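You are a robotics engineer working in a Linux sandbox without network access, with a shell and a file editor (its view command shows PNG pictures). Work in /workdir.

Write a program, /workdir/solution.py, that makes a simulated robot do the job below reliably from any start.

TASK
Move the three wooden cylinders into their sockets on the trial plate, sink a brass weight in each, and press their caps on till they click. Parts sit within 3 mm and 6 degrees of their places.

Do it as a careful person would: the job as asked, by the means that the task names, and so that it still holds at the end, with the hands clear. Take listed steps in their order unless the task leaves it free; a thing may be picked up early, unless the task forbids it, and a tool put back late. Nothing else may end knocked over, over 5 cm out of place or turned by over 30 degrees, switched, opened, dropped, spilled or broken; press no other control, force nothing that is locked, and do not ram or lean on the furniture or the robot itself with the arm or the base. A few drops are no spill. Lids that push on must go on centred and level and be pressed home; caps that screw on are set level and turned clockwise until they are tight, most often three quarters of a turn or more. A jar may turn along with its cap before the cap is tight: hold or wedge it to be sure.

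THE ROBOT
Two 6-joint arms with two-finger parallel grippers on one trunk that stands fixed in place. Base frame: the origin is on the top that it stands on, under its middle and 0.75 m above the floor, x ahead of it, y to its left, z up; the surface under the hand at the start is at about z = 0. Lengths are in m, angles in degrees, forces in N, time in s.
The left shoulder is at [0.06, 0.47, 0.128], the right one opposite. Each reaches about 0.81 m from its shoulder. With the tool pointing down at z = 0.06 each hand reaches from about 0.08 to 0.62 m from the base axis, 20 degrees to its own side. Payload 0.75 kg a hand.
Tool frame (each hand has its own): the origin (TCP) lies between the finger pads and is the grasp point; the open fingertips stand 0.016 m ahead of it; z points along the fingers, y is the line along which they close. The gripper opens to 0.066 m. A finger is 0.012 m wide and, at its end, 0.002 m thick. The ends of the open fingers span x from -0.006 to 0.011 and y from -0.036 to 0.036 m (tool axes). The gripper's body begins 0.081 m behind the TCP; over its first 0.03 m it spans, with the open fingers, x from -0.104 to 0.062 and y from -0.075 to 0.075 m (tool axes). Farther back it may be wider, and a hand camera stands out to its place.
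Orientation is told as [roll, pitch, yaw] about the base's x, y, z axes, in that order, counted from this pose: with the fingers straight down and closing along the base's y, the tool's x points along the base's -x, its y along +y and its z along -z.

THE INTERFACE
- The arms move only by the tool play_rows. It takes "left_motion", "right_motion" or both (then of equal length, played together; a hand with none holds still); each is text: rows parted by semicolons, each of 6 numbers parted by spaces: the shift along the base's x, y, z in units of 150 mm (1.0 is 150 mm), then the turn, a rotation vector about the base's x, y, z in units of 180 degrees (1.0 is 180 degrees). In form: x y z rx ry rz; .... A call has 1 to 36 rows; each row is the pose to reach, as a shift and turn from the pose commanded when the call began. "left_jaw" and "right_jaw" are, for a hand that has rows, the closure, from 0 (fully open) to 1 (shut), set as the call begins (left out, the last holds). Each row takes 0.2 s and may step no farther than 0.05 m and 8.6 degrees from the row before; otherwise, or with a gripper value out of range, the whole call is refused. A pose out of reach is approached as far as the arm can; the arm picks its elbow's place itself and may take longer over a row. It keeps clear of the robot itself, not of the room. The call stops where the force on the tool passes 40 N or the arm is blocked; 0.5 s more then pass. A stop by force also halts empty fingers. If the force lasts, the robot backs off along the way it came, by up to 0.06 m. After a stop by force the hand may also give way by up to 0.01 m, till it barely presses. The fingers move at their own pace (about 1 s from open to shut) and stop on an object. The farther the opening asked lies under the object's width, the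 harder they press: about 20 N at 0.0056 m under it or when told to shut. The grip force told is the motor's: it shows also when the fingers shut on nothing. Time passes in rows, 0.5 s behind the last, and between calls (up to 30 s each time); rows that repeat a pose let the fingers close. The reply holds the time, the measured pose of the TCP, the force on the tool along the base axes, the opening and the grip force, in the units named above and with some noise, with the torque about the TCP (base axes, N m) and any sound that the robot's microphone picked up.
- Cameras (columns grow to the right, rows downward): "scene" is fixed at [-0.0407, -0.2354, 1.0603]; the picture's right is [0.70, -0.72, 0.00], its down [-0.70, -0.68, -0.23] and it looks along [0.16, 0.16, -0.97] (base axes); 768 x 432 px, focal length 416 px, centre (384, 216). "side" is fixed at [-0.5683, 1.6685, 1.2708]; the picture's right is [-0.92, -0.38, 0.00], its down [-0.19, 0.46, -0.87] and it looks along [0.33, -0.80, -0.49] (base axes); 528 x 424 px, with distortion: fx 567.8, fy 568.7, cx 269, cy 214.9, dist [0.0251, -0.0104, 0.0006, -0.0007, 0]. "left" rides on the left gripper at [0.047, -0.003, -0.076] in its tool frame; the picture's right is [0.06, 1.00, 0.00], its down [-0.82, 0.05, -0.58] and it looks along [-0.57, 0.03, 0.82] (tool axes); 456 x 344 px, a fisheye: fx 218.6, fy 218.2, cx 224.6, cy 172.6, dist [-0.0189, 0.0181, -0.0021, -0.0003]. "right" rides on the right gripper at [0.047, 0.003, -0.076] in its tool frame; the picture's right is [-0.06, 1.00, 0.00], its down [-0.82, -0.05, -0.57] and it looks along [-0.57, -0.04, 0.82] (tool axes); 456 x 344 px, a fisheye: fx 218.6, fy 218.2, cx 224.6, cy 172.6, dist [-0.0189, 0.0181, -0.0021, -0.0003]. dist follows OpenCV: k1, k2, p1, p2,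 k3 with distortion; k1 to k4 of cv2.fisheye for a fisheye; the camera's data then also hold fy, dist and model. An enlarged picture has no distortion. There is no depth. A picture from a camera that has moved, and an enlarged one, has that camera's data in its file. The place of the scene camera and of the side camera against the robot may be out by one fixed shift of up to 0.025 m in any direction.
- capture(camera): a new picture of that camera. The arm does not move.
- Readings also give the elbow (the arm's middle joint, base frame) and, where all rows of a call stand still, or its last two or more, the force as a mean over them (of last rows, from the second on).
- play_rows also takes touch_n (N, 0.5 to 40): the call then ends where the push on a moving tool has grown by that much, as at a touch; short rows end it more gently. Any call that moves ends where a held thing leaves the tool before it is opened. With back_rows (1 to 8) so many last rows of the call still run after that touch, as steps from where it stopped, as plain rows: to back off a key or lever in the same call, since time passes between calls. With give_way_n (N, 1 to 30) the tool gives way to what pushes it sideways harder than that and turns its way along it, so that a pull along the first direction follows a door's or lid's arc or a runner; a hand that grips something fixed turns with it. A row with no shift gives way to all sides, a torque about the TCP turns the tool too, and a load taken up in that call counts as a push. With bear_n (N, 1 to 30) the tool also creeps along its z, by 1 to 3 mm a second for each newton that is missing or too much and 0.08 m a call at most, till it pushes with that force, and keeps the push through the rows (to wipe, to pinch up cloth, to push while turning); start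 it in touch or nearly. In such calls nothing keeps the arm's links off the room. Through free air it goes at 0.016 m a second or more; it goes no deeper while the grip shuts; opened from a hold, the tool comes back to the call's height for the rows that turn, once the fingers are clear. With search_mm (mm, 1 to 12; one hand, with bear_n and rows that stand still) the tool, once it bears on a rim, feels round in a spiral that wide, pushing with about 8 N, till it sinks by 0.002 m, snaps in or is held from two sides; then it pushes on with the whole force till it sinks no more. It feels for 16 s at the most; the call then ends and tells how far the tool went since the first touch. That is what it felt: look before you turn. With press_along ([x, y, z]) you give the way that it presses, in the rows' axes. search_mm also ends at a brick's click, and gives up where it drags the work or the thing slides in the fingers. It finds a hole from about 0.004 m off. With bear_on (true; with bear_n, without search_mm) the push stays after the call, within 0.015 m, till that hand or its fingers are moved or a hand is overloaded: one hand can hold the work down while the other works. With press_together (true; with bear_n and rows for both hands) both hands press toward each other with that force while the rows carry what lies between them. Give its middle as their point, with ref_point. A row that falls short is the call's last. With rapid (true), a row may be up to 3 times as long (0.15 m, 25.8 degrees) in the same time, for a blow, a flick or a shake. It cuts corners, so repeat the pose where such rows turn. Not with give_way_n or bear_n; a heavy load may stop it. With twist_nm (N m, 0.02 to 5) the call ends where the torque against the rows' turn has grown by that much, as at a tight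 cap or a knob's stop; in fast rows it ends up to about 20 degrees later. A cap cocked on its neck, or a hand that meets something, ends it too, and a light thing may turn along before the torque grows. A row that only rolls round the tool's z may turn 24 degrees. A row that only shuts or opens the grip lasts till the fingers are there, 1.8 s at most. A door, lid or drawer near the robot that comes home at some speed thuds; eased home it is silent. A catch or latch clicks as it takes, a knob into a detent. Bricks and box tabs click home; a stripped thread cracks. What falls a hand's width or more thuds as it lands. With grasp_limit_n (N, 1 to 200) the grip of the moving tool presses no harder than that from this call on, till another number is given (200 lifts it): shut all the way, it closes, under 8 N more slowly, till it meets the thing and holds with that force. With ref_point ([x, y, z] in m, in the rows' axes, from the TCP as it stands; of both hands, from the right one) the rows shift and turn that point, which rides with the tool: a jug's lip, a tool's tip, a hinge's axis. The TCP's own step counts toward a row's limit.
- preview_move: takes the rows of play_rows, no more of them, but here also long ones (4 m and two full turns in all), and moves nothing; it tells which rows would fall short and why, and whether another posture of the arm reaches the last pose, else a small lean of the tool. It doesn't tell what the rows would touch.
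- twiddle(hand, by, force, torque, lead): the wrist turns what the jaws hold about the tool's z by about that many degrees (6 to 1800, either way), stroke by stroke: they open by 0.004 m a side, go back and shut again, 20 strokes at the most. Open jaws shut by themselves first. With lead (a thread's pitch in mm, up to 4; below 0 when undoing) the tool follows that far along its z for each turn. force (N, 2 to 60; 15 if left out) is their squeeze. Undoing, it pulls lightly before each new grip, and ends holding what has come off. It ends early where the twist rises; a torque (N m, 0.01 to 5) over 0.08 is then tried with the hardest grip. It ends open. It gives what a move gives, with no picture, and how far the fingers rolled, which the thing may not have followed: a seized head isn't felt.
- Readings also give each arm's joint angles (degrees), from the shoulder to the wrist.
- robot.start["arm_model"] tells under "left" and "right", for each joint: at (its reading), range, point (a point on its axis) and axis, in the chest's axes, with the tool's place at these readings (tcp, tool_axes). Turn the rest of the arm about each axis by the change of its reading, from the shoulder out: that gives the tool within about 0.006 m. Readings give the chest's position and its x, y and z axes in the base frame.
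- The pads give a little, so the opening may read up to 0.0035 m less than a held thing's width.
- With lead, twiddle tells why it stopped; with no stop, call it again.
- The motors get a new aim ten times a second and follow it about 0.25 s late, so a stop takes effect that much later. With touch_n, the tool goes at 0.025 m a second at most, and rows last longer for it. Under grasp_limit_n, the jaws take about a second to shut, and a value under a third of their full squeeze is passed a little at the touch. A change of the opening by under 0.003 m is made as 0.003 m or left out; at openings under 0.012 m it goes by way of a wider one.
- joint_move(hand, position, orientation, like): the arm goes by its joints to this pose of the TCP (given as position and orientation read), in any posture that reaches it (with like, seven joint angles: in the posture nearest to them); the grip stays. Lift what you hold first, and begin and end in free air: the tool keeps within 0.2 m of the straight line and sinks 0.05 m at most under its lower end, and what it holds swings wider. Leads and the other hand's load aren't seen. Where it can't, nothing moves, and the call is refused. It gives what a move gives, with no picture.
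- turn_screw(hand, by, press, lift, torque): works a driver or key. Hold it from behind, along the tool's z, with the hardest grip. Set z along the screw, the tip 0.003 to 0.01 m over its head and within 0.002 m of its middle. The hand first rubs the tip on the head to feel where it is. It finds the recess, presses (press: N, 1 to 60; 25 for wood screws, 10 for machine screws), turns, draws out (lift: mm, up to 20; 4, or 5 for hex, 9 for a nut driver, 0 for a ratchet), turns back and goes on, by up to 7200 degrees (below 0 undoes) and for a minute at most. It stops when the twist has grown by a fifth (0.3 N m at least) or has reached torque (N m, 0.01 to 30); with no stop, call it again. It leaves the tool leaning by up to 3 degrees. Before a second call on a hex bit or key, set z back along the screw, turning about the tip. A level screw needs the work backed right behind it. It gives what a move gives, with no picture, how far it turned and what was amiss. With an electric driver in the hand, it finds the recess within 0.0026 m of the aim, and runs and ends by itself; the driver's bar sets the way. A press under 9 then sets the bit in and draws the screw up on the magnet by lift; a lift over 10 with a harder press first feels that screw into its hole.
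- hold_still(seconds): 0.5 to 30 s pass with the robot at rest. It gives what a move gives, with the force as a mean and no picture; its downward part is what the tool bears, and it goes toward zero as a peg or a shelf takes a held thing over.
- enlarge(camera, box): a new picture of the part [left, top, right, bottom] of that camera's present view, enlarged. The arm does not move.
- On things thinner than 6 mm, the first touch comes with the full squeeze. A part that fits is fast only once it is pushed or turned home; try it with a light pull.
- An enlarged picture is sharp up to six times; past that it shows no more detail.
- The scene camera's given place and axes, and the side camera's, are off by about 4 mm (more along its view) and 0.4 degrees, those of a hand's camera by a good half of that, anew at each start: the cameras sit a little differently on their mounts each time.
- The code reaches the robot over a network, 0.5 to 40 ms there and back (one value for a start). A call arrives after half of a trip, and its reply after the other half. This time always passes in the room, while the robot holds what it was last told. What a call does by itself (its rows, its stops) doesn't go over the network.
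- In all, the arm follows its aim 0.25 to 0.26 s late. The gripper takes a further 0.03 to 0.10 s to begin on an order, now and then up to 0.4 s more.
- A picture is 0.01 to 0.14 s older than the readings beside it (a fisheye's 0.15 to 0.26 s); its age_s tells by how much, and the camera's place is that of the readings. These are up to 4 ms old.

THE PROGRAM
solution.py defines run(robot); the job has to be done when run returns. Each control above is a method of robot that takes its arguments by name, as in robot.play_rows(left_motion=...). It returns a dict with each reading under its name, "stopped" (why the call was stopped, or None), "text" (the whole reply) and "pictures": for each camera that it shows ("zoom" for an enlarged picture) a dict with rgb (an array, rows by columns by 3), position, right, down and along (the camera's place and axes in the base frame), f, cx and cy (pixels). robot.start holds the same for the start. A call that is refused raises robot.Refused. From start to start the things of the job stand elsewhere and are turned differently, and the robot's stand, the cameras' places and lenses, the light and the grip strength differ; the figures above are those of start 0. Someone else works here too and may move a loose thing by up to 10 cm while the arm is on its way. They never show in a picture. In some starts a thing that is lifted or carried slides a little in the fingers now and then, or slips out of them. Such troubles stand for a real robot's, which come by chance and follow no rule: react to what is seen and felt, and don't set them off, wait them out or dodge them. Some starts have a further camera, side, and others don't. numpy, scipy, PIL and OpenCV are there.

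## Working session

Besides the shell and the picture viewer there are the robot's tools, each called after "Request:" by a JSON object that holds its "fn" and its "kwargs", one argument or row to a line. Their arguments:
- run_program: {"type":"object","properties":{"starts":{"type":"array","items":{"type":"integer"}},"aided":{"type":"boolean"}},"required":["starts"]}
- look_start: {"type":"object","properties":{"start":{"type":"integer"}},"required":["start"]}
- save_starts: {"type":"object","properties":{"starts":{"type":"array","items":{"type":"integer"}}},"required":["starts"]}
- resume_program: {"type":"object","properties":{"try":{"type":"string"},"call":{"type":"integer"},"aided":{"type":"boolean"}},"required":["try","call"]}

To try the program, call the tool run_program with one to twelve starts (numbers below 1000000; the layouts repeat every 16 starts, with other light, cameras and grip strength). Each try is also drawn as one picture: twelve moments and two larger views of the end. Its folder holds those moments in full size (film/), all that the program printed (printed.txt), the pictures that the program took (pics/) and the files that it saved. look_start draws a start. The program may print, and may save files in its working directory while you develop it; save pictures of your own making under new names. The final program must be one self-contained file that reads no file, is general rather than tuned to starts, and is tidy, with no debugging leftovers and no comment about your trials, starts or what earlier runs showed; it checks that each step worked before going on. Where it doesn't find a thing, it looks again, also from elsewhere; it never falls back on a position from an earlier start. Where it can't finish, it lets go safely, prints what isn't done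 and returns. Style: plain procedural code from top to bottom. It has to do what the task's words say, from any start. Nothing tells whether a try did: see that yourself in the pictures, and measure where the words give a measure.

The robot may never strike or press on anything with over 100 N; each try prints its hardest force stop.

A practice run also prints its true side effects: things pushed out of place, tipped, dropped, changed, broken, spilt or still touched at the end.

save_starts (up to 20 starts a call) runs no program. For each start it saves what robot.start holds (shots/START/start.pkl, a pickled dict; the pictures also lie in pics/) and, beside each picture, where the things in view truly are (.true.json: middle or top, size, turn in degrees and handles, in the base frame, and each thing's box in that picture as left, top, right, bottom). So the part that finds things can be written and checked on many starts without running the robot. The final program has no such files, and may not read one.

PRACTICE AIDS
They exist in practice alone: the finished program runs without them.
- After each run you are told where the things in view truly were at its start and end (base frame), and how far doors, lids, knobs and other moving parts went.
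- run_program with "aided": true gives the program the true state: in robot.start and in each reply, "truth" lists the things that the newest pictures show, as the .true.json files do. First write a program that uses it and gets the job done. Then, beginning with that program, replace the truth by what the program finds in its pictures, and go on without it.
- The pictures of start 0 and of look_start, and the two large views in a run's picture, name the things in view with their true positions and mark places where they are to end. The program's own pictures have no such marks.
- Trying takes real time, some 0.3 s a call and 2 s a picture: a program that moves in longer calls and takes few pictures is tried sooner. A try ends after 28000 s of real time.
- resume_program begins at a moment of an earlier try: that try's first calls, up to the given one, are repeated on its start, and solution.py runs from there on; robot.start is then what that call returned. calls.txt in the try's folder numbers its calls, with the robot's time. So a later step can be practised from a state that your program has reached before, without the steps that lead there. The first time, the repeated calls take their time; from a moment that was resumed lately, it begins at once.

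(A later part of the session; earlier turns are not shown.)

```bash
cd /workdir && cat src/50_arms.py src/60_planning.py src/65_choosing.py
```

```text
# ---------------------------------------------------------------- the arms

SHOULDER = {"left": np.array([0.06, 0.47, 0.128]), "right": np.array([0.06, -0.47, 0.128])}
UPPER_ARM, FOREARM, HAND_LENGTH, LONGEST_REACH = 0.30585, 0.3, 0.1997, 0.578
JOINT_RANGE = np.array([[-150, -85, 0, -100, 15, -160], [150, 77, 158, 100, 121, 160]]) * DEG
TOOL_DOWN = np.diag([-1.0, 1.0, -1.0])
FULL_OPENING = 0.066
FRICTION_LAG = np.array([0.2, 0.6, 0.4, 0.15, 0.12, 0.2]) * DEG
JOINT_STIFFNESS = np.array([200, 200, 300, 150, 150, 50])
FIRST_DOUBT = np.diag(np.array([1, 1, 1, 2.5, 2.5, 3.5]) * DEG) ** 2
MOST_ROWS = 36

# The longest shift and turn in one row.
BRISK, CALM, GENTLE = (0.035, 7 * DEG), (0.014, 3 * DEG), (0.005, 1 * DEG)


def forward(hand, joints):
    """The tool's pose for these joint angles."""
    q = np.moveaxis(joints, -1, 0)
    forearm = about("z", q[0]) @ about("y", q[1] + q[2])
    rot = forearm @ about("z", q[3]) @ about("y", q[4]) @ about("z", q[5])
    return pose(elbow_place(hand, joints) + FOREARM * forearm[..., 2] + HAND_LENGTH * rot[..., 2], rot)


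def elbow_place(hand, joints):
    return SHOULDER[hand] + UPPER_ARM * (about("z", joints[..., 0]) @ about("y", joints[..., 1]))[..., 2]


def wrist_place(tool):
    return tool[..., :3, 3] - HAND_LENGTH * tool[..., :3, 2]


def inverse(hand, tool):
    """The joint angles, elbow up, for this pose of the tool."""
    x, y, z = np.moveaxis(wrist_place(tool) - SHOULDER[hand], -1, 0)
    elbow = np.arccos(np.clip((x * x + y * y + z * z - UPPER_ARM ** 2 - FOREARM ** 2) / (2 * UPPER_ARM * FOREARM), -1, 1))
    shoulder = np.arctan2(np.hypot(x, y), z) - np.arctan2(FOREARM * np.sin(elbow), UPPER_ARM + FOREARM * np.cos(elbow))
    waist = np.arctan2(y, x)
    m = about("y", -shoulder - elbow) @ about("z", -waist) @ tool[..., :3, :3]
    return np.stack([waist, shoulder, elbow, np.arctan2(m[..., 1, 2], m[..., 0, 2]),
                     np.arccos(np.clip(m[..., 2, 2], -1, 1)), np.arctan2(m[..., 2, 1], -m[..., 2, 0])], -1)


def read_tool(hand, reply):
    rot = Rotation.from_euler("xyz", reply[hand + "_orientation"], degrees=True).as_matrix()
    return pose(reply[hand + "_position"], rot @ TOOL_DOWN)


def make_arm(robot, hand):
    """An arm's state.

    joints are the angles as read; the true ones lie off by offsets, known with the covariance doubt.
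    The command leads the joints by sag, and by FRICTION_LAG in the sense in which they last ran.
    mount is the camera's pose in tool axes, and grip that of the held part.
    """
    tool = read_tool(hand, robot.start)
    return {"robot": robot, "hand": hand, "command": tool, "joints": inverse(hand, tool),
            "opening": robot.start[hand + "_opening"], "sag": np.zeros(6), "sense": np.zeros(6),
            "offsets": np.zeros(6), "doubt": FIRST_DOUBT,
            "mount": np.linalg.inv(tool) @ camera_pose(robot.start["pictures"][hand]),
            "held": None, "grip": None, "clicked": False}


def true_tool(arm):
    return forward(arm["hand"], arm["joints"] + arm["offsets"])


def lead(arm):
    """How far the command of each joint is ahead of it, beyond the sag."""
    return inverse(arm["hand"], arm["command"]) - arm["joints"] - arm["sag"]


def joint_slopes(arm, local):
    """How a pose that is fixed in tool axes changes with each joint."""
    frames = forward(arm["hand"], arm["joints"] + arm["offsets"] + 1e-5 * np.eye(7, 6)) @ local
    return np.array([gap(frames[6], frame) for frame in frames[:6]]).T / 1e-5


def play(arm, commands, opening=None):
    """Play one call of commanded poses and take in its readings; a stop raises RuntimeError."""
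    hand = arm["hand"]
    rows = [gap(arm["command"], command) / np.repeat([0.15, np.pi], 3) for command in commands]
    order = {hand + "_motion": "; ".join(" ".join(f"{value:.6f}" for value in row) for row in rows)}
    if opening is not None:
        order[hand + "_jaw"] = float(np.clip(1 - opening / FULL_OPENING, 0, 1))
    reply = arm["robot"].play_rows(**order)
    tool = read_tool(hand, reply)
    joints = inverse(hand, tool)
    drift = 0.01 * np.linalg.norm(joints - arm["joints"]) + 0.03 * DEG
    arm.update(command=commands[-1], joints=joints, doubt=arm["doubt"] + np.eye(6) * drift ** 2,
               opening=reply[hand + "_opening"], push=reply[hand + "_contact_force"][2],
               clicked=arm["clicked"] or "snap" in reply["text"] or "click" in reply["text"])
    if reply["stopped"]:
        arm["command"] = tool
        raise RuntimeError(reply["stopped"])


def set_opening(arm, opening):
    """Move the fingers and wait until they have come to rest."""
    play(arm, [arm["command"]] * 2, opening)
    for _ in range(4):
        before = arm["opening"]
        play(arm, [arm["command"]])
        if abs(arm["opening"] - before) < 0.4 * MM:
            break


def follow(arm, path, pace, in_touch=False):
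    """Run through a path of true joint angles, with the command leading by what sag and friction take."""
    hand = arm["hand"]
    path = np.vstack([arm["joints"], path - arm["offsets"]])
    tools = forward(hand, path)
    lengths = np.cumsum([0] + [max(np.linalg.norm(gap(a, b).reshape(2, 3), axis=1) / pace)
                               for a, b in zip(tools, tools[1:])])
    count = int(lengths[-1]) + 3
    strides = np.minimum(np.minimum(np.arange(count), np.arange(count)[::-1]) + 1, 3)
    stations = np.cumsum(np.r_[0, strides]) / strides.sum() * lengths[-1]
    path = np.array([np.interp(stations, lengths, angles) for angles in path.T]).T
    commands = []
    for before, joints in zip(path, path[1:]):
        arm["sense"] = np.clip(arm["sense"] + (joints - before) / (0.05 * DEG), -1, 1)
        goal = forward(hand, joints + arm["sag"] + arm["sense"] * FRICTION_LAG)
        last = commands[-1] if commands else arm["command"]
        step = gap(last, goal)
        pieces = int(max(np.linalg.norm(step.reshape(2, 3), axis=1) / (0.048, 8.4 * DEG))) + 1
        commands += [nudge(last, step * (k + 1) / pieces) for k in range(pieces)]
    for first in range(0, len(commands), MOST_ROWS):
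        play(arm, commands[first:first + MOST_ROWS])
    if not in_touch:
        arm["sag"] += 0.7 * (lead(arm) - arm["sense"] * FRICTION_LAG)


def straight_path(hand, start, goal):
    return inverse(hand, np.array([nudge(start, gap(start, goal) * share) for share in np.linspace(0, 1, 9)[1:]]))


def move(arm, goal, pace, in_touch=False):
    """Take the tool along a straight line to a true pose."""
    follow(arm, straight_path(arm["hand"], true_tool(arm), goal), pace, in_touch)


def settle(arm, goal, near):
    """Move to a true pose, and again while the tool has come to rest farther off than near."""
    for attempt in range(4):
        off = gap(true_tool(arm), goal)
        if np.linalg.norm(off[:3]) < near and np.linalg.norm(off[3:5]) < 1 * DEG:
            break
        move(arm, goal, GENTLE if attempt else CALM)


def step_joints(arm, change, rows=1):
    """Change the command of single joints, so that the others stay stuck where they are."""
    joints = inverse(arm["hand"], arm["command"])
    play(arm, forward(arm["hand"], np.linspace(joints, joints + change, rows + 1)[1:]))


def wrist_change(arm, local, place):
    """The turn of the wrist that brings a point, given in tool axes, over a place; and how far off it is."""
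    off = (place - carry(true_tool(arm), local))[:2]
    change = np.linalg.solve(joint_slopes(arm, pose(local))[:2, 3:5], off)
    return np.r_[0, 0, 0, np.clip(change, -1.5 * DEG, 1.5 * DEG), 0], np.linalg.norm(off)


def trim(arm, local, place, near):
    """Bring a point, given in tool axes, over a place with the wrist alone, whose joints stick the least."""
    ease = -0.7 * arm["sense"] * FRICTION_LAG * [1, 1, 1, 0, 0, 0]
    for attempt in range(14):
        change, off = wrist_change(arm, local, place)
        if off < near + attempt * 0.1 * MM and not ease.any():
            break
        step_joints(arm, 0.8 * change + ease)
        ease, arm["sense"] = np.zeros(6), np.zeros(6)


def lower(arm, depth):
    """Sink by depth with the shoulder alone; False if the tool comes to rest on something before that."""
    goal = true_tool(arm)[2, 3] - depth
    lever = -joint_slopes(arm, np.eye(4))[2, 1]
    shoulder = np.eye(6)[1]
    step_joints(arm, shoulder * (0.8 * FRICTION_LAG[1] - lead(arm)[1] + 0.6 * depth / lever), 4)
    while true_tool(arm)[2, 3] > goal:
        if lead(arm)[1] > FRICTION_LAG[1] + 0.8 * DEG:
            return False
        step_joints(arm, shoulder * 0.002 / lever, 2)
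    arm["sense"][1] = 1
    return True


# ---------------------------------------------------------------- keeping clear of things
# A stance places the tool from its shoulder: bearing, distance, height, twist from the bearing, forward tilt.

# Balls that cover the gripper, in tool axes: x, y, z, radius, and the share of the opening that adds to y.
HAND_BALLS = np.array(
    [(x, y, -88, 20, 0) for x in (-10, 10) for y in (-62, -21, 21, 62)]
    + [(-104, 0, -118, 35, 0), (-60, 0, -122, 24, 0), (49, 0, -88, 18, 0), (0, 0, -128, 42, 0), (0, 0, -165, 42, 0)]
    + [(x, side * y, z, radius, side * 500) for side in (-1, 1)
       for x, y, z, radius in ((3, 2, 11, 6), (2, 4, -3, 10), (1, 9, -24, 17), (0, 16, -54, 26))]) * MM
AMPLE = 0.03
WALL_FROM_PLATE, LEFT_BOUND = 0.645, 0.72
ELBOW_CRANK = np.array([0, -11.2, 0, 0, 0, 0]) * DEG
MAST = [((0, 0, 0), (0, 0, 0.04), 0.052), ((0, 0, 0), (0, 0, 0.11), 0.042), ((0, 0, 0.07), (-0.22, 0, 0.68), 0.035),
        ((-0.13, -0.075, 0.7), (-0.13, 0.035, 0.7), 0.048)]


def stance_tool(hand, stance):
    bearing, distance, height, twist, tilt = np.moveaxis(stance, -1, 0)
    x, y, _ = SHOULDER[hand]
    return pose(np.stack([x + distance * np.cos(bearing), y + distance * np.sin(bearing), height], -1),
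                about("z", bearing + twist) @ about("y", -tilt) @ TOOL_DOWN)


def tool_stance(hand, tool):
    x, y, _ = tool[:3, 3] - SHOULDER[hand]
    bearing = np.arctan2(y, x)
    rot = about("z", -bearing) @ tool[:3, :3] @ TOOL_DOWN
    return np.array([bearing, np.hypot(x, y), tool[2, 3], np.arctan2(-rot[0, 1], rot[1, 1]),
                     np.arctan2(rot[2, 0], rot[2, 2])])


def arm_balls(hand, tools, opening, load=()):
    """The centres and radii of balls that cover an arm and its load at each of the tool's poses."""
    local = np.vstack([HAND_BALLS, *load])
    points = local[:, :3] + np.outer(local[:, 4] * opening, (0, 1, 0))
    joints = inverse(hand, tools)
    elbow, crank = elbow_place(hand, joints)[:, None], elbow_place(hand, joints + ELBOW_CRANK)[:, None]
    centres = [points @ tools[:, :3, :3].transpose(0, 2, 1) + tools[:, None, :3, 3],
               elbow + np.linspace(0, 1, 6)[:, None] * (wrist_place(tools)[:, None] - elbow),
               crank + np.array([[0], [0.25], [0.5], [0.75]]) * (SHOULDER[hand] - crank)]
    return np.concatenate(centres, 1), np.r_[local[:, 3], np.array([55, 50, 40, 40, 45, 45, 52, 40, 40, 50]) * MM], joints


def load_balls(part, grip):
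    """Balls, in tool axes, that cover a held part."""
    radius, height = part["radius"], part["height"]
    levels = np.linspace(0.45 * radius, height - 0.45 * radius, int(height / radius / 1.2) + 1)
    return [(*carry(grip, level * UP), 1.1 * radius, 0) for level in levels]


def make_obstacles(job, hand, parts):
    """What an arm has to keep off: posts (foot, head, radius), the planes round the leaflet, and a floor."""
    other = HANDS[hand == "left"]
    posts = [*MAST, (SHOULDER[hand] * [1, 1, 0], SHOULDER[hand] * [1, 1, 0.2], 0.11),
             (SHOULDER[other] * [1, 1, 0], SHOULDER[other] + 0.5 * UP, 0.11),
             (SHOULDER[other] + (0.2, 0, 0.17), SHOULDER[other] + (0.2, 0, 0.5), 0.13)]
    for size in range(3):
        foot = socket_place(job["plate"], size) * [1, 1, 0]
        posts.append((foot, foot + SOCKET_TOP * UP, RADIUS["tube"][size] + SOCKET_PLAY + SOCKET_WALL))
    posts += [(part["pose"][:3, 3], carry(part["pose"], part["height"] * UP), part["radius"]) for part in parts]
    feet, heads, radii = (np.array(column, float) for column in zip(*posts))
    planes = LEAFLET["planes"] @ np.linalg.inv(job["leaflet"])
    return {"middle": (feet + heads) / 2, "axis": unit(heads - feet), "half": np.linalg.norm(heads - feet, axis=1) / 2,
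            "radius": radii, "planes": planes, "floor": 0.0, "wall": job["plate"]["pose"][1, 3] - WALL_FROM_PLATE}


def make_blockers(job):
    """Rough models of all that may hide a part: the leaflet, the mast and both arms."""
    posts, things = list(MAST), [{"kind": "leaflet", "pose": job["leaflet"], "solids": [LEAFLET]}]
    for hand, arm in job["arms"].items():
        tool, foot = true_tool(arm), SHOULDER[hand] * [1, 1, 0]
        crank, elbow = (elbow_place(hand, arm["joints"] + bend) for bend in (ELBOW_CRANK, 0))
        body = carry(tool, np.array([(0, 0, -90), (0, -76, -88), (0, 76, -88), (0, 0, -118), (-127, 0, -118)]) * MM)
        posts += [(foot, foot + 0.02 * UP, 0.1), (foot, SHOULDER[hand], 0.06), (SHOULDER[hand], crank, 0.035),
                  (crank, elbow, 0.06), (elbow, wrist_place(tool), 0.045), (wrist_place(tool), body[0], 0.042),
                  (*body[1:3], 0.028), (*body[3:], 0.03)]
        things.append(dict(make_fingers(tool, arm["opening"]), in_hand=False))
    return things + [make_post(*post) for post in posts]


def socket_place(plate, size):
    return carry(plate["pose"], np.array([0, (1 - size) * SOCKET_PITCH, PLATE_TOP]))


def distance_to(obstacles, points):
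    """How far points lie from the nearest post or the leaflet."""
    flat = points.reshape(-1, 3).astype(np.float32)
    middle, axis, half, radius = (obstacles[key].astype(np.float32) for key in ("middle", "axis", "half", "radius"))
    along = axis @ flat.T - (axis * middle).sum(1)[:, None]
    square = (flat ** 2).sum(1) - 2 * middle @ flat.T + (middle ** 2).sum(1)[:, None]
    side, end = np.sqrt(np.maximum(square - along ** 2, 0)) - radius[:, None], abs(along) - half[:, None]
    posts = np.sqrt(np.maximum(side, 0) ** 2 + np.maximum(end, 0) ** 2) + np.minimum(np.maximum(side, end), 0)
    leaflet = (obstacles["planes"][:, :3] @ flat.T + obstacles["planes"][:, 3:]).max(0)
    return np.minimum(posts.min(0), leaflet).reshape(points.shape[:-1])


def clearance(hand, tools, opening, load, obstacles):
    """The room that the arm has at each of the tool's poses; below zero if it touches or cannot reach."""
    centres, radii, joints = arm_balls(hand, tools, opening, load)
    sides = np.minimum(centres[..., 1] - obstacles["wall"], LEFT_BOUND - centres[..., 1] + (centres[..., 2] > 0.3))
    room = np.minimum(distance_to(obstacles, centres), sides)
    count = len(HAND_BALLS) + len(load)
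    own = np.linalg.norm((centres[:, :count] - SHOULDER[hand])[..., :2], axis=-1) - 0.07
    floor = centres[:, :count, 2] - obstacles["floor"] + np.where(radii[:count] < 0.011, AMPLE, 0.005)
    room[:, :count] = np.minimum(room[:, :count], np.minimum(own, floor))
    slack = np.minimum(0.2 * np.minimum(joints - JOINT_RANGE[0], JOINT_RANGE[1] - joints).min(1),
                       LONGEST_REACH - np.linalg.norm(wrist_place(tools) - SHOULDER[hand], axis=1))
    return np.minimum((room - radii).min(1), 3 * slack)


def plan_path(hand, start, goal, opening, load, obstacles):
    """A smooth way between two poses of the tool, as poses, and the room that the arm has at each."""
    ends = np.array([tool_stance(hand, start), tool_stance(hand, goal)])
    scale = np.array([0.35, 1, 1, 0.08, 0.15])
    knots, line = np.r_[0, 0, 0, 1, 2, 3, 3, 3] / 3, ends[0] + np.array([[0], [1], [3], [5], [6]]) / 6 * np.diff(ends, axis=0)
    end_room = clearance(hand, stance_tool(hand, ends), opening, load, obstacles)

    def judge(points, count):
        stances = BSpline(knots, np.eye(5), 2)(np.linspace(0, 1, count)) @ points
        tools = stance_tool(hand, stances)
        room = clearance(hand, tools.reshape(-1, 4, 4), opening, load, obstacles).reshape(-1, count)
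        from_ends = np.linalg.norm((stances[:, :, None] - ends) * scale, axis=-1)
        lack = np.maximum(np.minimum((end_room + 0.3 * from_ends).min(2), 1.5 * AMPLE) - room, 0)
        length = np.sqrt(((np.diff(stances, axis=1) * scale) ** 2).sum((1, 2)) * count)
        return length + 20 * lack.max(1) + 30 * lack.mean(1), tools, room

    chance = np.random.default_rng(0)
    best, best_cost = line, np.inf
    for lift in (0.03, 0.12, 0.06):
        mean = line + np.outer((0, 1, 1, 1, 0), (0, 0, lift, 0, 0))
        width = np.outer((0, 1, 1, 1, 0), 0.05 / scale)
        for _ in range(7):
            trials = mean + width * chance.standard_normal((100, 5, 5))
            trials[0], trials[1] = mean, best
            costs = judge(trials, 28)[0]
            if costs.min() < best_cost:
                best, best_cost = trials[costs.argmin()], costs.min()
            chosen = trials[np.argsort(costs)[:12]]
            mean, width = chosen.mean(0), 0.3 * width + 0.7 * chosen.std(0)
        _, tools, room = judge(best[None], 80)
        if room.min() > min(AMPLE, *end_room) - 3 * MM:
            break
    return tools[0], room[0]


# ---------------------------------------------------------------- choosing how to carry a part

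PAD = np.array([0.003, 0.0, 0.011])
GRASP_DEPTH = {"tube": 0.032, "weight": 0.017, "cap": 0.018}
MOUTH = {"tube": SOCKET_TOP - PLATE_TOP, "weight": BORE_DEPTH, "cap": NECK_HEIGHT}
GATE = dict(MOUTH, cap=NECK_HEIGHT + HEIGHT["weight"][0] - BORE_DEPTH)
HEADROOM = 0.036
STEEPEST_TILT = {"tube": (20, 25, 30), "weight": (30, 30, 30), "cap": (30, 30, 30)}
RELAY_COST, LEAST_ROOM = 0.012, -0.004
TWISTS = np.arange(-150, 151, 10) * DEG


def grips_for(part):
    """The poses, in tool axes, in which a part may be held: near its upper end, or by its middle if it lies."""
    depth, height = GRASP_DEPTH[part["kind"]], part["height"]
    if is_lying(part["pose"]):
        tilts = np.arange(50, 111, 10) if part["kind"] == "tube" else np.arange(40, 141, 10)
        tilts, level = np.r_[tilts, tilts - 180], height / 2
    elif is_upright(part["pose"]):
        tilts, level = np.r_[0:46:5, -10, -20], height - depth
    else:
        tilts, level = 180 + np.r_[-40, -30, 30:61:10], depth
    return [pose(PAD - rot[2] * level, rot.T) for rot in about("y", -tilts * DEG) @ TOOL_DOWN]


def wide_opening(part):
    return min(2 * part["radius"] + 0.022, FULL_OPENING)


def holding_tool(frame, grip, spin):
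    """The pose of a tool that holds a part at the pose frame, for one spin about its axis or an array of them."""
    return frame @ pose(np.zeros((*np.shape(spin), 3)), about("z", spin)) @ np.linalg.inv(grip)


def lift_of(part, frame, grip, seated):
    """How far over a hold the hand comes and goes."""
    level = (PAD - grip[:3, 3]) @ grip[:3, 2]
    depth = part["radius"] if is_lying(frame) else part["height"] - level if is_upright(frame) else level
    return HEADROOM + max(depth, GATE[part["kind"]] * seated)


def best_hold(hand, part, frame, grip, obstacles, seated):
    """The merit and the spin of the roomiest way to take or leave a part at the pose frame."""
    twists, ahead = (np.array([0, np.pi]), UP) if is_lying(frame) else (TWISTS, frame[:3, 3] - SHOULDER[hand])
    (x, y), across = ahead @ frame[:3, :2], grip[1, :2]
    spins = np.arctan2(y, x) + twists - np.arctan2(-across[0], across[1]) + np.pi * (frame[2, 2] < 0)
    column = np.repeat(holding_tool(frame, grip, spins)[None], 3, 0)
    column[..., 2, 3] += np.array([[0], [0.5], [1]]) * lift_of(part, frame, grip, seated)
    room = clearance(hand, column.reshape(-1, 4, 4), wide_opening(part), (), obstacles).reshape(3, -1).min(0)
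    merit = np.minimum(room, AMPLE) - 0.001 * abs(twists * frame[2, 2])
    return merit.max(), spins[merit.argmax()]


def find_part(job, kind, size):
    return next((part for part in job["parts"] if (part["kind"], part["size"]) == (kind, size)), None)


def host_of(job, part):
    """The thing that takes the part."""
    return job["plate"] if part["kind"] == "tube" else find_part(job, "tube", part["size"])


def seat_place(part, host):
    """Where the part's foot is when it is home in or on its host."""
    if part["kind"] == "tube":
        return socket_place(host, part["size"])
    return carry(host["pose"], (host["height"] - MOUTH[part["kind"]]) * UP)


def at_seat(job, part):
    return np.linalg.norm((middle_of(part) - seat_place(part, host_of(job, part)))[:2]) < 0.02


def obstacles_round(job, hand, part, seated):
    """What the hand has to keep off while it holds this part on the table or at its seat."""
    return make_obstacles(job, hand, [other for other in job["parts"] if other["size"] != part["size"]
                                      or other["kind"] != part["kind"] and not (seated and other.get("placed"))])


def free_spots(job, part):
    """Bare spots of the table round the plate, each with the distance to the nearest thing."""
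    spots = table_grid((0.26, 0), 0.18, 0.3, 0.01)
    posts = distance_to(obstacles_round(job, "left", part, False), spots + 0.01 * UP)
    room = np.minimum(posts, off_plate(job["plate"], spots) + 0.01)
    enough = 0.06 + (part["radius"] if is_upright(part["pose"]) else part["height"] / 2)
    merit = np.where(room > part["radius"] + 0.025, np.minimum(room, enough) - 0.05 * abs(spots[:, 1]), -1)
    return [(spots[n], room[n], 0.03 * (enough - merit[n])) for n in peaks(spots, merit, 0.05, 0, 30)]


def choose_way(job, part):
    """How best to carry a part: its merit, the least room on the whole way home, the hand, the grip, and the pose
    on the table to leave the part in if it cannot go to its seat at once ("relay")."""
    obstacles = {key: obstacles_round(job, key[0], part, key[1]) for key in product(HANDS, (False, True))}

    def rooms(frame, grips, seated=False, wanted=None):
        return np.array([[best_hold(hand, part, frame, grip, obstacles[hand, seated], seated)[0]
                          if wanted is None or wanted[side, n] else -1 for n, grip in enumerate(grips)]
                         for side, hand in enumerate(HANDS)])

    def way_from(frame, stages):
        """The best way from the pose frame, straight to the seat or to the beginning of one of the ways stages."""
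        grips = grips_for(dict(part, pose=frame))
        taking = rooms(frame, grips, at_seat(job, dict(part, pose=frame)))
        strain = 0.012 * abs(abs(np.array(grips)[:, 0, 2]) - 0.17) * is_upright(frame)
        room = np.minimum(taking[:, :seating.shape[1]], seating) if is_upright(frame) else taking - 1
        options = [(room - strain[:room.shape[1]], room, None)]
        for stage in stages if taking.max() > LEAST_ROOM else ():
            room = np.minimum(taking, rooms(stage["pose"], grips, wanted=taking > LEAST_ROOM))
            merit = 0.8 * np.minimum(room - strain, stage["merit"]) + 0.1 * (room - strain + stage["merit"])
            options.append((merit - RELAY_COST - stage["penalty"], np.minimum(room, stage["room"]), stage["pose"]))
        merit, room, relay = max(options, key=lambda option: option[0].max())
        best = np.unravel_index(merit.argmax(), merit.shape)
        return {"part": part, "pose": frame, "merit": merit[best], "room": room[best], "hand": HANDS[best[0]],
                "grip": grips[best[1]], "relay": relay}

    def best_way(stages):
        either_way_up = part["kind"] == "weight" and is_lying(part["pose"])
        frames = [part["pose"], end_for_end(part)["pose"]][:1 + either_way_up]
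        return max((way_from(frame, stages) for frame in frames), key=lambda way: way["merit"])

    steep_grips = grips_for(dict(part, pose=np.eye(4)))[:STEEPEST_TILT[part["kind"]][part["size"]] // 5 + 1]
    seating = rooms(pose(seat_place(part, host_of(job, part))), steep_grips, True)
    way = best_way([])
    if way["merit"] < AMPLE - RELAY_COST:
        spots = free_spots(job, part)
        standing = [dict(way_from(pose(spot), []), penalty=penalty) for spot, _, penalty in spots]
        way = best_way(standing)
        if way["room"] < RELAY_COST and not is_upright(part["pose"]):
            headings = pose(np.zeros((12, 3)), about("z", np.arange(12) * np.pi / 6)) @ rest_poses(part["kind"], part["size"], True)[0]
            lying = [dict(way_from(pose(spot) @ heading, [stage]), penalty=0) for (spot, room, _), stage in zip(spots, standing)
                     if room > part["height"] / 2 + 0.015 and stage["room"] > 0 for heading in headings]
            way = best_way(standing + sorted(lying, key=lambda stage: -stage["merit"])[:40])
    return way
```

```bash
cd /workdir && cat src/70_looking.py src/40_finding.py
```

```text
# ---------------------------------------------------------------- looking and mapping

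PARKED = np.array([0.0, 0.22, 0.32, 0.0, 0.0])
VANTAGES = np.array([(50, 0.3, 0.3, 0, -10), (90, 0.26, 0.3, 0, -10), (60, 0.36, 0.29, 140, 0), (10, 0.3, 0.3, 0, -15)])
SCREWED_DOWN, SEATED = spread(0.05, 0.05, 0.02, 0.02), spread(1, 0.05, 0.02, 0.5)
LOOSE, IN_FINGERS = spread(4, 0.05, 0.02, 3), spread(3, 3, 2, 2)
REACHES = (0.05, 0.03, 0.02, 0.012, 0.008)
SURE = 0.55
WORST_ERROR = (0.045, 13 * DEG)


def name_of(kind, size):
    return f"{SIZES[size]} {'cylinder' if kind == 'tube' else kind}"


def surround(place, radius, low, high):
    """Points round an upright cylinder."""
    return np.vstack([place + radius * circle(12) + z * UP for z in (low, high)])


def missing_parts(job, kinds=RADIUS):
    return [(kind, size) for kind in kinds for size in range(3) if not find_part(job, kind, size)]


def forget(job, part):
    """Take a part off the map; it may have fallen over."""
    job["parts"] = [other for other in job["parts"] if other is not part]
    job["lost"].add((part["kind"], part["size"]))


def travel(job, arm, goal):
    """Take the tool to a true pose on a way that is clear of everything."""
    hand, held = arm["hand"], arm["held"]
    obstacles = make_obstacles(job, hand, [part for part in job["parts"] if part is not held])
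    obstacles["floor"] = max((HEIGHT["tube"][size] + 0.015 for _, size in missing_parts(job, ["tube"])), default=0)
    load = load_balls(held, arm["grip"]) if held else ()
    tools, room = plan_path(hand, true_tool(arm), goal, arm["opening"], load, obstacles)
    note(f"travel {arm['hand']} to {goal[:3, 3].round(3)} room {(room[[0, room.argmin(), -1]] * 1e3).round()}")  #DEV
    if room.min() < min(room[0], 0) - 4 * MM:
        raise RuntimeError(f"there is no clear way for the {hand} arm")
    follow(arm, inverse(hand, tools), BRISK)


def park(job, arm):
    goal = stance_tool(arm["hand"], PARKED)
    if np.linalg.norm(gap(true_tool(arm), goal)[:3]) > 1.5 * AMPLE:
        travel(job, arm, goal)


def use_arm(job, hand):
    """Park the other arm and give this one."""
    park(job, job["arms"][HANDS[hand == "left"]])
    return job["arms"][hand]


def withdraw(job, hand):
    """Park an arm before anything is known: up, back along itself, and round."""
    arm = job["arms"][hand]
    start = tool_stance(hand, true_tool(arm))
    risen = np.array([start[0], start[1] - 0.04, max(start[2], 0.25), *start[3:]])
    drawn = np.array([0.9 * start[0], 0.26, 0.31, *(0.7 * start[3:])])
    stances = np.vstack([np.linspace(a, b, 8) for a, b in ((start, risen), (risen, drawn), (drawn, PARKED))])
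    follow(arm, inverse(hand, stance_tool(hand, stances)), BRISK)


def locate(job, arm, views, doubt):
    """Fit a hand's camera, whose pose has the covariance doubt, and copies of the plate and the parts to its views."""
    tool = true_tool(arm)
    camera = tool @ arm["mount"]
    copies = [dict(thing, shown=0, support=0.0, seen=None, in_hand=thing is arm["held"])
              for thing in (job["plate"], *job["parts"])]
    things, freedom, resting = [], {"camera": doubt}, []
    for thing in copies:
        outline = surround(np.zeros(3), thing.get("radius", 0.1) + 0.02, 0, thing.get("height", 0))
        if thing["in_hand"] or pixels(views[0], camera, carry(thing["pose"], outline))[1].any():
            at_rest = SCREWED_DOWN if thing["kind"] == "plate" else SEATED if thing.get("placed") else LOOSE
            freedom[len(things)] = IN_FINGERS if thing["in_hand"] else at_rest
            resting += [len(things)] * (not thing["in_hand"])
            things.append(thing)
    things.append(make_fingers(tool, arm["opening"]))
    reach = min(2 * np.sqrt(np.trace(doubt[3:, 3:]) + np.trace(doubt[:3, :3]) / 0.3 ** 2), 14 * DEG)
    if reach > 2 * DEG and resting:
        aimed = aim(views[0], camera, things, resting, reach)
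        for thing in things:
            if thing["in_hand"]:
                thing["pose"] = aimed @ np.linalg.inv(camera) @ thing["pose"]
        camera = aimed
    if len(freedom) > 1:
        camera, doubt = fit(views, camera, things, freedom, REACHES)
    error = gap(forward(arm["hand"], arm["joints"]), camera @ np.linalg.inv(arm["mount"]))
    if any(np.linalg.norm(error.reshape(2, 3), axis=1) > WORST_ERROR):
        for number in resting:
            things[number]["support"] = 0.0
    return {"camera": camera, "doubt": doubt, "copies": copies, "things": things,
            "shown": sum(things[n]["shown"] for n in resting),
            "found": sum(things[n]["shown"] * things[n]["support"] for n in resting)}


def refit_held(views, camera, part, things, tool):
    """Where a held part fits poorly, try whether it has slid or swung between the fingers."""
    others, start = [thing for thing in things if thing is not part], part["pose"]
    hinge = tool @ pose(PAD)
    for swung, slid in product((0, -15, 15, -30, 30), (0, 7, 14, 21, 28, -7)):
        if part["support"] > (SURE if swung else 0.85) or part["shown"] < 20:
            break
        frame = hinge @ pose((0, 0, 0), about("y", swung * DEG)) @ np.linalg.inv(hinge) @ start @ pose(-slid * MM * UP)
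        trial = dict(part, pose=frame)
        fit(views, camera, [trial, *others], {0: IN_FINGERS}, REACHES)
        if trial["support"] > part["support"] + 0.08 and trial["shown"] >= 20:
            part.update(trial)


def look(job, arm, detail=None, map_doubt=0.5):
    """Fit what the hand's camera shows, with an enlarged view of the points detail, and give the whole view.

    This corrects the arm's offsets and the grip; the plate and each part get their fitted copy as "seen".
    """
    tool, held = true_tool(arm), arm["held"]
    views = [take_view(job["robot"], arm["hand"])]
    if detail is not None:
        views.append(take_zoom(job["robot"], views[0], tool @ arm["mount"], detail))
    if held:
        held["pose"] = tool @ arm["grip"]
    slopes = joint_slopes(arm, arm["mount"])
    best = locate(job, arm, views, slopes @ arm["doubt"] @ slopes.T + spread(map_doubt, 0.5, 0.1, 0.1))
    if best["found"] < SURE * best["shown"]:
        anew = locate(job, arm, views, slopes @ FIRST_DOUBT @ slopes.T + spread(5, 5, 0.1, 0.1))
        if anew["found"] > 1.3 * best["found"] and anew["copies"][0]["support"] * anew["copies"][0]["shown"] > 20:
            best = anew
    for thing, copy in zip((job["plate"], *job["parts"]), best["copies"]):
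        thing["seen"] = copy
    seen_tool = best["camera"] @ np.linalg.inv(arm["mount"])
    if best["found"] > max(15, 0.3 * best["shown"]):
        arm["offsets"] = inverse(arm["hand"], seen_tool) - arm["joints"]
        arm["doubt"] = np.linalg.solve(slopes, np.linalg.solve(slopes, best["doubt"]).T)
    if held:
        refit_held(views, best["camera"], held["seen"], best["things"], seen_tool)
        if held["seen"]["support"] > 0.4:
            arm["grip"] = np.linalg.inv(seen_tool) @ held["seen"]["pose"]
    note_look(job, arm, views, best["camera"], best["things"], 0, tool)  #DEV
    return views[0]


def all_but(job, kind, size):
    """All that a picture may show besides this part."""
    return [job["plate"], *make_blockers(job), *(part for part in job["parts"] if (part["kind"], part["size"]) != (kind, size))]


def is_astray(job, view, camera, kind, size):
    """Whether a part is missing, or is loose and not where the view should show it."""
    part = find_part(job, kind, size)
    if part is None or "placed" in part or any(arm["held"] is part for arm in job["arms"].values()):
        return part is None
    visible, filled = presence(view, camera, part, all_but(job, kind, size))
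    return visible > 0.7 and filled < 0.2


def identify(job, view, camera, kind, sizes, place):
    """The part of this kind that an enlarged view shows near a place, or None."""
    fallen = [size for size in sizes if (kind, size) in job["lost"] or find_part(job, kind, size)]
    height = HEIGHT[kind][0]
    zoom = take_zoom(job["robot"], view, camera, surround(place, 0.045 + 0.4 * height * bool(fallen), 0, height))
    places, best, best_credit = ground(job["plate"], place, 0.03, 0.03, 0.002), None, SURE
    text = ""  #DEV
    for size, lying in [*product(sizes, [False]), *product(fallen, [True])]:
        others = all_but(job, kind, size)
        for part in fit_loose(zoom, camera, others, kind, size, places, lying, size in fallen):
            visible, filled = presence(zoom, camera, part, others)
            credit = part["support"] * ramp(visible, 0, 0.6) * ramp(filled, 0, 0.6)
            text += f" {size}{'U' if is_upright(part['pose']) else 'L' if lying else 'D'}:{part['support']:.2f},{visible:.1f},{filled:.1f}" * int(part["support"] > 0.5)  #DEV
            if credit > best_credit:
                best, best_credit = part, credit
    note(f"spot {kind} {place[:2].round(3)} {view['name']} {best_credit * bool(best):.2f}{text}")  #DEV
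    return best


def spot_parts(job, view, camera):
    """Seek the parts that are astray in a view, and enter them in the map."""
    eye = camera[:3, 3]
    places = ground(job["plate"], job["plate"]["pose"][:3, 3] - (0.04, 0, 0), 0.36, 0.6, 0.003)
    for kind in RADIUS:
        sizes = [size for size in range(3) if is_astray(job, view, camera, kind, size)]
        for lying in (False, True):
            sought = [size for size in sizes if not lying or (kind, size) in job["lost"] or find_part(job, kind, size)]
            if not sought:
                break
            merit = np.max([outline_merits(view, camera, kind, size, places, lying).max(0) for size in sought], axis=0)
            likely, merit = places[merit > 0.35], merit[merit > 0.35]
            sights = likely + UP * (RADIUS[kind][1] if lying else 0.6 * HEIGHT[kind][2]) - eye
            depth, _, face = cast(all_but(job, kind, sought[0]), eye, unit(sights))
            merit *= (depth > np.linalg.norm(sights, axis=1)) & ~np.isin(face, LOOK_ALIKES[kind])
            for n in peaks(likely, merit, 0.025, 0, 4 + 2 * len(sizes)):
                part = sizes and identify(job, view, camera, kind, sizes, likely[n])
                if part:
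                    sizes.remove(part["size"])
                    job["parts"] = [other for other in job["parts"] if other is not find_part(job, kind, part["size"])] + [part]


def survey(job):
    spot_parts(job, take_view(job["robot"], "scene"), job["scene"])


def look_round(job, arm):
    """Look for missing parts with the scene camera, and then with a hand's camera."""
    survey(job)
    if missing_parts(job):
        view = look(job, arm)
        spot_parts(job, view, true_tool(arm) @ arm["mount"])


def search(job, kinds):
    """Look from one place after another while a part of these kinds is missing."""
    for hand in HANDS:
        if missing_parts(job, kinds):
            use_arm(job, hand)
            survey(job)
    for vantage, hand in product(VANTAGES, HANDS):
        if missing_parts(job, kinds):
            arm, inward = use_arm(job, hand), -np.sign(SHOULDER[hand][1]) * DEG
            set_opening(arm, FULL_OPENING)
            travel(job, arm, stance_tool(hand, vantage * (inward, 1, 1, inward, DEG)))
            look_round(job, arm)


def peek_for_plate(robot, arm):
    """Swing a parked arm in, high over the table, and back; give the plate if its camera showed it."""
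    stances = np.linspace(PARKED, PARKED - np.sign(SHOULDER[arm["hand"]][1]) * np.array([65 * DEG, 0, 0, 0, 0]), 12)
    path = inverse(arm["hand"], stance_tool(arm["hand"], stances))
    follow(arm, path, BRISK)
    plate = spot_plate(take_view(robot, arm["hand"]), true_tool(arm) @ arm["mount"])
    follow(arm, path[::-1], BRISK)
    return plate


def map_table(job):
    """Find the plate, the leaflet and the parts with the scene camera."""
    robot = job["robot"]
    view, camera = take_view(robot, "scene"), camera_pose(robot.start["pictures"]["scene"])
    plate = spot_plate(view, camera)
    for arm in job["arms"].values():
        plate = plate or peek_for_plate(robot, arm)
    if plate is None:
        raise RuntimeError("the trial plate is not in sight")
    zoom = take_zoom(robot, view, camera, carry(plate["pose"], 1.15 * plate["solids"][0]["corners"]))
    camera, _ = fit([zoom], camera, [plate], {"camera": spread(0.01, 15, 0.01, 0.01), 0: spread(20, 0.01, 0.01, 5)},
                    (0.012, 0.008, 0.005, 0.003, 0.002), 0.005)
    leaflet = spot_leaflet(view, camera)
    note(f"plate {plate['pose'][:3, 3].round(3)} {plate['support']:.2f} leaflet {None if leaflet is None else leaflet[:3, 3].round(3)}")  #DEV
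    if leaflet is None:
        leaflet = plate["pose"] @ pose((0.13, 0, 0))
    job.update(plate=plate, leaflet=leaflet, scene=camera)
    spot_parts(job, view, camera)


def get_bearings(job, hand):
    """Look at the plate from above, to learn the arm's offsets and how its camera sits toward the fingers.

    The map, which shares the scene camera's error, is shifted to suit the first arm.
    """
    arm, shift_map = use_arm(job, hand), hand == HANDS[0]
    stance = tool_stance(hand, pose(job["plate"]["pose"][:3, 3]))
    travel(job, arm, stance_tool(hand, np.array([stance[0], stance[1] - 0.16, 0.26, 0, 0])))
    look(job, arm, map_doubt=15 if shift_map else 5)
    view = look(job, arm, map_doubt=3)
    if job["plate"]["seen"]["support"] < 0.4:
        raise RuntimeError(f"the {hand} hand's camera does not show the plate")
    camera, fingers = true_tool(arm) @ arm["mount"], make_fingers(true_tool(arm), arm["opening"])
    fit([view], camera, [fingers], {0: spread(3, 3, 0.15, 0.15)}, (0.08, *REACHES))
    note(f"fingers {fingers['support']:.2f} {fingers['shown']} {(gap(arm['mount'], np.linalg.inv(fingers['pose']) @ camera) * 1e3).round(1)}")  #DEV
    if fingers["support"] > 0.4:
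        arm["mount"] = np.linalg.inv(fingers["pose"]) @ camera
    tool = camera @ np.linalg.inv(arm["mount"])
    if shift_map:
        shift = pose(gap(tool, forward(hand, arm["joints"]))[:3] * [1, 1, 0])
        note(f"shift {shift[:3, 3].round(4)}")  #DEV
        for thing in (job["plate"], *job["parts"]):
            thing["pose"] = shift @ thing["pose"]
        job.update(leaflet=shift @ job["leaflet"], scene=shift @ job["scene"])
        tool = shift @ tool
    arm["offsets"] = inverse(hand, tool) - arm["joints"]
    if missing_parts(job):
        look_round(job, arm)


# ---------------------------------------------------------------- finding things in a picture

LEAFLET_HALF, LEAFLET_HEIGHT, LEAFLET_RUN, LEAFLET_DEPTH = 0.21, 0.265, 0.134, 0.2
LEAFLET = block("paper", (0, LEAFLET_DEPTH, -LEAFLET_HALF, LEAFLET_HALF, 0),
                (LEAFLET_RUN, LEAFLET_DEPTH, -LEAFLET_HALF, LEAFLET_HALF, LEAFLET_HEIGHT))
LOOK_ALIKES = {"tube": ("wood", "shoulder", "rim", "bore"), "weight": ("brass", "crown", "yellow"),
               "cap": ("skirt", "lid", "hollow", "paper")}
ON_TABLE = spread(6, 0.05, 0.02, 5)


def table_grid(centre, half_x, half_y, step):
    x, y = np.meshgrid(np.arange(-half_x, half_x + step, step), np.arange(-half_y, half_y + step, step))
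    return np.stack([x + centre[0], y + centre[1], np.zeros_like(x)], -1).reshape(-1, 3)


def circle(count):
    a = np.arange(count) * 2 * np.pi / count
    return np.c_[np.cos(a), np.sin(a), np.zeros(count)]


def peaks(places, merit, apart, least, most):
    """The numbers of the best places that lie apart from each other."""
    found, merit = [], merit.copy()
    while len(found) < most and len(merit) and merit.max() > least:
        found.append(merit.argmax())
        merit[np.linalg.norm(places - places[found[-1]], axis=1) < apart] = -1
    return found


def spot_plate(view, camera):
    """The plate, roughly, from the row of its three coloured rings; None if they do not show."""
    grid = table_grid((0.3, 0), 0.35, 0.5, 0.003) + SOCKET_TOP * UP

    def ring_merit(size, centres):
        radius = RADIUS["tube"][size] + SOCKET_PLAY + SOCKET_WALL / 2
        on, off = (likeness(SOCKET_COLOURS[size], colours(view, camera, centres[:, None] + r * circle(12))[0]).mean(1)
                   for r in (radius, radius + 0.015))
        return on - off

    rings = [(size, grid[n]) for size in range(3) for n in peaks(grid, ring_merit(size, grid), 0.03, 0.15, 6)]
    best, plate = 0.9, None
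    for (size, centre), (other_size, other) in combinations(rings, 2):
        pitch = (centre - other) / max(other_size - size, 0.01)
        if abs(np.linalg.norm(pitch) - SOCKET_PITCH) < 0.0125:
            centres = centre + np.outer(size - np.arange(3), pitch)
            merit = sum(ring_merit(k, centres[k:k + 1])[0] for k in range(3))
            if merit > best:
                best, plate = merit, make_plate(pose(centres[1] * [1, 1, 0], about("z", np.arctan2(-pitch[0], pitch[1]))))
    return plate


def spot_leaflet(view, camera):
    """The pose of the middle of the leaflet's front edge, from the border of its bright sheet, or None."""
    share = np.linspace(0.06, 0.94, 9)[:, None]
    slope, side = np.array([LEAFLET_RUN, 0, LEAFLET_HEIGHT]), np.array([0, 1, 0])
    border = np.vstack([(2 * share - 1) * LEAFLET_HALF * side, 0.7 * share[::2] * slope + LEAFLET_HALF * side,
                        0.7 * share[::2] * slope - LEAFLET_HALF * side])
    outward = np.repeat([-unit(slope), side, -side], [9, 5, 5], axis=0)
    paper = dict(view, image=cv2.morphologyEx(view["image"], cv2.MORPH_CLOSE, np.ones((3, 3))))
    best, at, yaw = 0, np.array([0.5, 0, 0]), 0.0
    for half, step, margin, yaws in ((0.3, 0.012, 0.016, np.arange(-18, 19, 3)), (0.02, 0.004, 0.008, range(-3, 4))):
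        grid, best = table_grid(at, half, half, step), 0
        for trial in yaw + np.array(yaws) * DEG:
            (inner, seen), (outer, _) = (colours(paper, camera, grid[:, None] + (border + s * outward) @ about("z", trial).T)
                                         for s in (-margin, margin))
            light = tone(inner)[0]
            merit = (seen * ramp(light, 1.0, 1.2) * ramp(light / tone(outer)[0], 1.08, 1.3)
                     * likeness("grey", inner) * ramp(tone(outer)[0], 0.3, 0.6)).mean(1)
            if merit.max() > best:
                best, at, yaw = merit.max(), grid[merit.argmax()], trial
    return pose(at, about("z", yaw)) if best > 0.3 else None


def is_lying(frame):
    return abs(frame[2, 2]) < 0.5


def is_upright(frame):
    return frame[2, 2] >= 0.5


def middle_of(part):
    return carry(part["pose"], part["height"] / 2 * UP)


def end_for_end(part):
    return dict(part, pose=part["pose"] @ pose(part["height"] * UP, about("x", np.pi)))


def rest_poses(kind, size, lying):
    """The poses in which a part may rest with its middle over the origin."""
    if not lying:
        return np.eye(4)[None]
    rot = about("z", np.arange(24) * np.pi / 24) @ about("y", np.pi / 2)
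    return pose(RADIUS[kind][size] * UP - rot[..., 2] * HEIGHT[kind][size] / 2, rot)


def off_plate(plate, places):
    """How far places lie outside the plate."""
    local = (places - plate["pose"][:3, 3]) @ plate["pose"][:3, :2] - ((PLATE_FRONT + PLATE_BACK) / 2, 0)
    return (abs(local) - ((PLATE_FRONT - PLATE_BACK) / 2, PLATE_HALF)).max(-1)


def ground(plate, centre, half_x, half_y, step):
    """A grid of places on the table or the plate."""
    places = table_grid(centre, half_x, half_y, step)
    return places + np.outer(off_plate(plate, places) < 0, PLATE_TOP * UP)


def outline_merits(view, camera, kind, size, places, lying):
    """How well the outline of a part would suit the view, for each of its rest poses at each of these places."""
    radius, height, eye = RADIUS[kind][size], HEIGHT[kind][size], camera[:3, 3]
    face = {"tube": "wood", "weight": "brass", "cap": "skirt" if lying else "lid"}[kind]
    rgb, seen = colours(view, camera, places + UP * (radius if lying else height if kind == "cap" else 0.6 * height))
    rows = np.nonzero(seen & (likeness(FACES[face], rgb) > 0.1))[0]
    pixel = np.linalg.norm(places[rows] - eye, axis=1)[:, None, None] / view["focal"][0]
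    margin = np.maximum(0.004 if kind == "tube" else 0.0025, 1.4 * pixel)
    frames = rest_poses(kind, size, lying)
    merits = np.zeros((len(frames), len(places)))
    for frame, merit in zip(frames, merits):
        axis, feet = frame[:3, 2], places[rows, None] + frame[:3, 3]
        left = unit(np.cross(axis, feet - eye))
        away, eye_level = np.cross(left, axis), (eye - feet) @ axis / height
        arc = (np.arange(7) - 3) * np.pi / 7
        angle, level = np.r_[arc, arc, (np.pi / 2, -np.pi / 2) * 3], np.repeat([0, 1, 0.2, 0.5, 0.8], [7, 7, 2, 2, 2])
        far_half = np.where(level == 0, eye_level < 0, eye_level > 1)
        outward = (np.cos(angle) * np.where(far_half, 1, -1))[..., None] * away + np.sin(angle)[:, None] * left
        if face == "lid":
            outward, level = outward[:, :14], np.ones(14)
        points = feet + level[:, None] * height * axis + radius * outward
        if lying:
            outward = unit(outward + 2 * (np.cos(angle) * (2 * level - 1))[:, None] * axis)
        (inner, _), (outer, seen) = (colours(view, camera, points + s * margin * outward) for s in (-1, 1))
        merit[rows] = np.where(seen, edge_quality(face, "table", inner, outer), 0.3).mean(1)
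    return merits


def fit_loose(view, camera, others, kind, size, places, lying, fallen):
    """Fits of a part that stands or lies at the most likely of these places; one that has fallen may be turned over."""
    merits, fits = outline_merits(view, camera, kind, size, places, lying), []
    for n in peaks(places, merits.max(0), 0.015, 0.35, 3):
        part = make_part(kind, size, pose(places[n]) @ rest_poses(kind, size, lying)[merits[:, n].argmax()])
        distance = np.linalg.norm(middle_of(part) - camera[:3, 3])
        trials = [part, end_for_end(part)] if fallen and kind != "weight" else [part]
        for trial in trials:
            fit([view], camera, [trial, *others], {0: ON_TABLE}, np.array([6, 3, 1.5]) * MM / distance, 0.003 / distance)
        fits.append(max(trials, key=lambda trial: trial["shown"] * (trial["support"] - 0.5)))
    return [part for part in fits if part["shown"] >= 20]


def presence(view, camera, part, others):
    """The share of a part that is in view with nothing alike behind it, and the share of that which has its colour."""
    eye, radius, height = camera[:3, 3], part["radius"], part["height"]
    levels = np.linspace(0.15, 0.95, 5)[:, None, None] * height * UP
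    inner, outer = (carry(part["pose"], (r * circle(8) + levels).reshape(-1, 3)) for r in (0.65 * radius, radius + 0.006))
    _, owner, _ = cast([part, *others], eye, unit(np.vstack([inner, outer]) - eye))
    rgb, inside = colours(view, camera, inner)
    behind = cast(others, eye, unit(inner - eye))[2]
    visible = (owner[:len(inner)] == 0) & inside & ~np.isin(behind, LOOK_ALIKES[part["kind"]])
    if part["kind"] == "cap":
        light_beside = np.median(tone(colours(view, camera, outer[owner[len(inner):] != 0])[0])[0])
        suits = likeness("grey", rgb) * ramp(tone(rgb)[0] / light_beside, 1.05, 1.25)
    else:
        suits = likeness("wood" if part["kind"] == "tube" else "brass", rgb)
    return visible.mean(), suits[visible].sum() / max(visible.sum(), 1)
```

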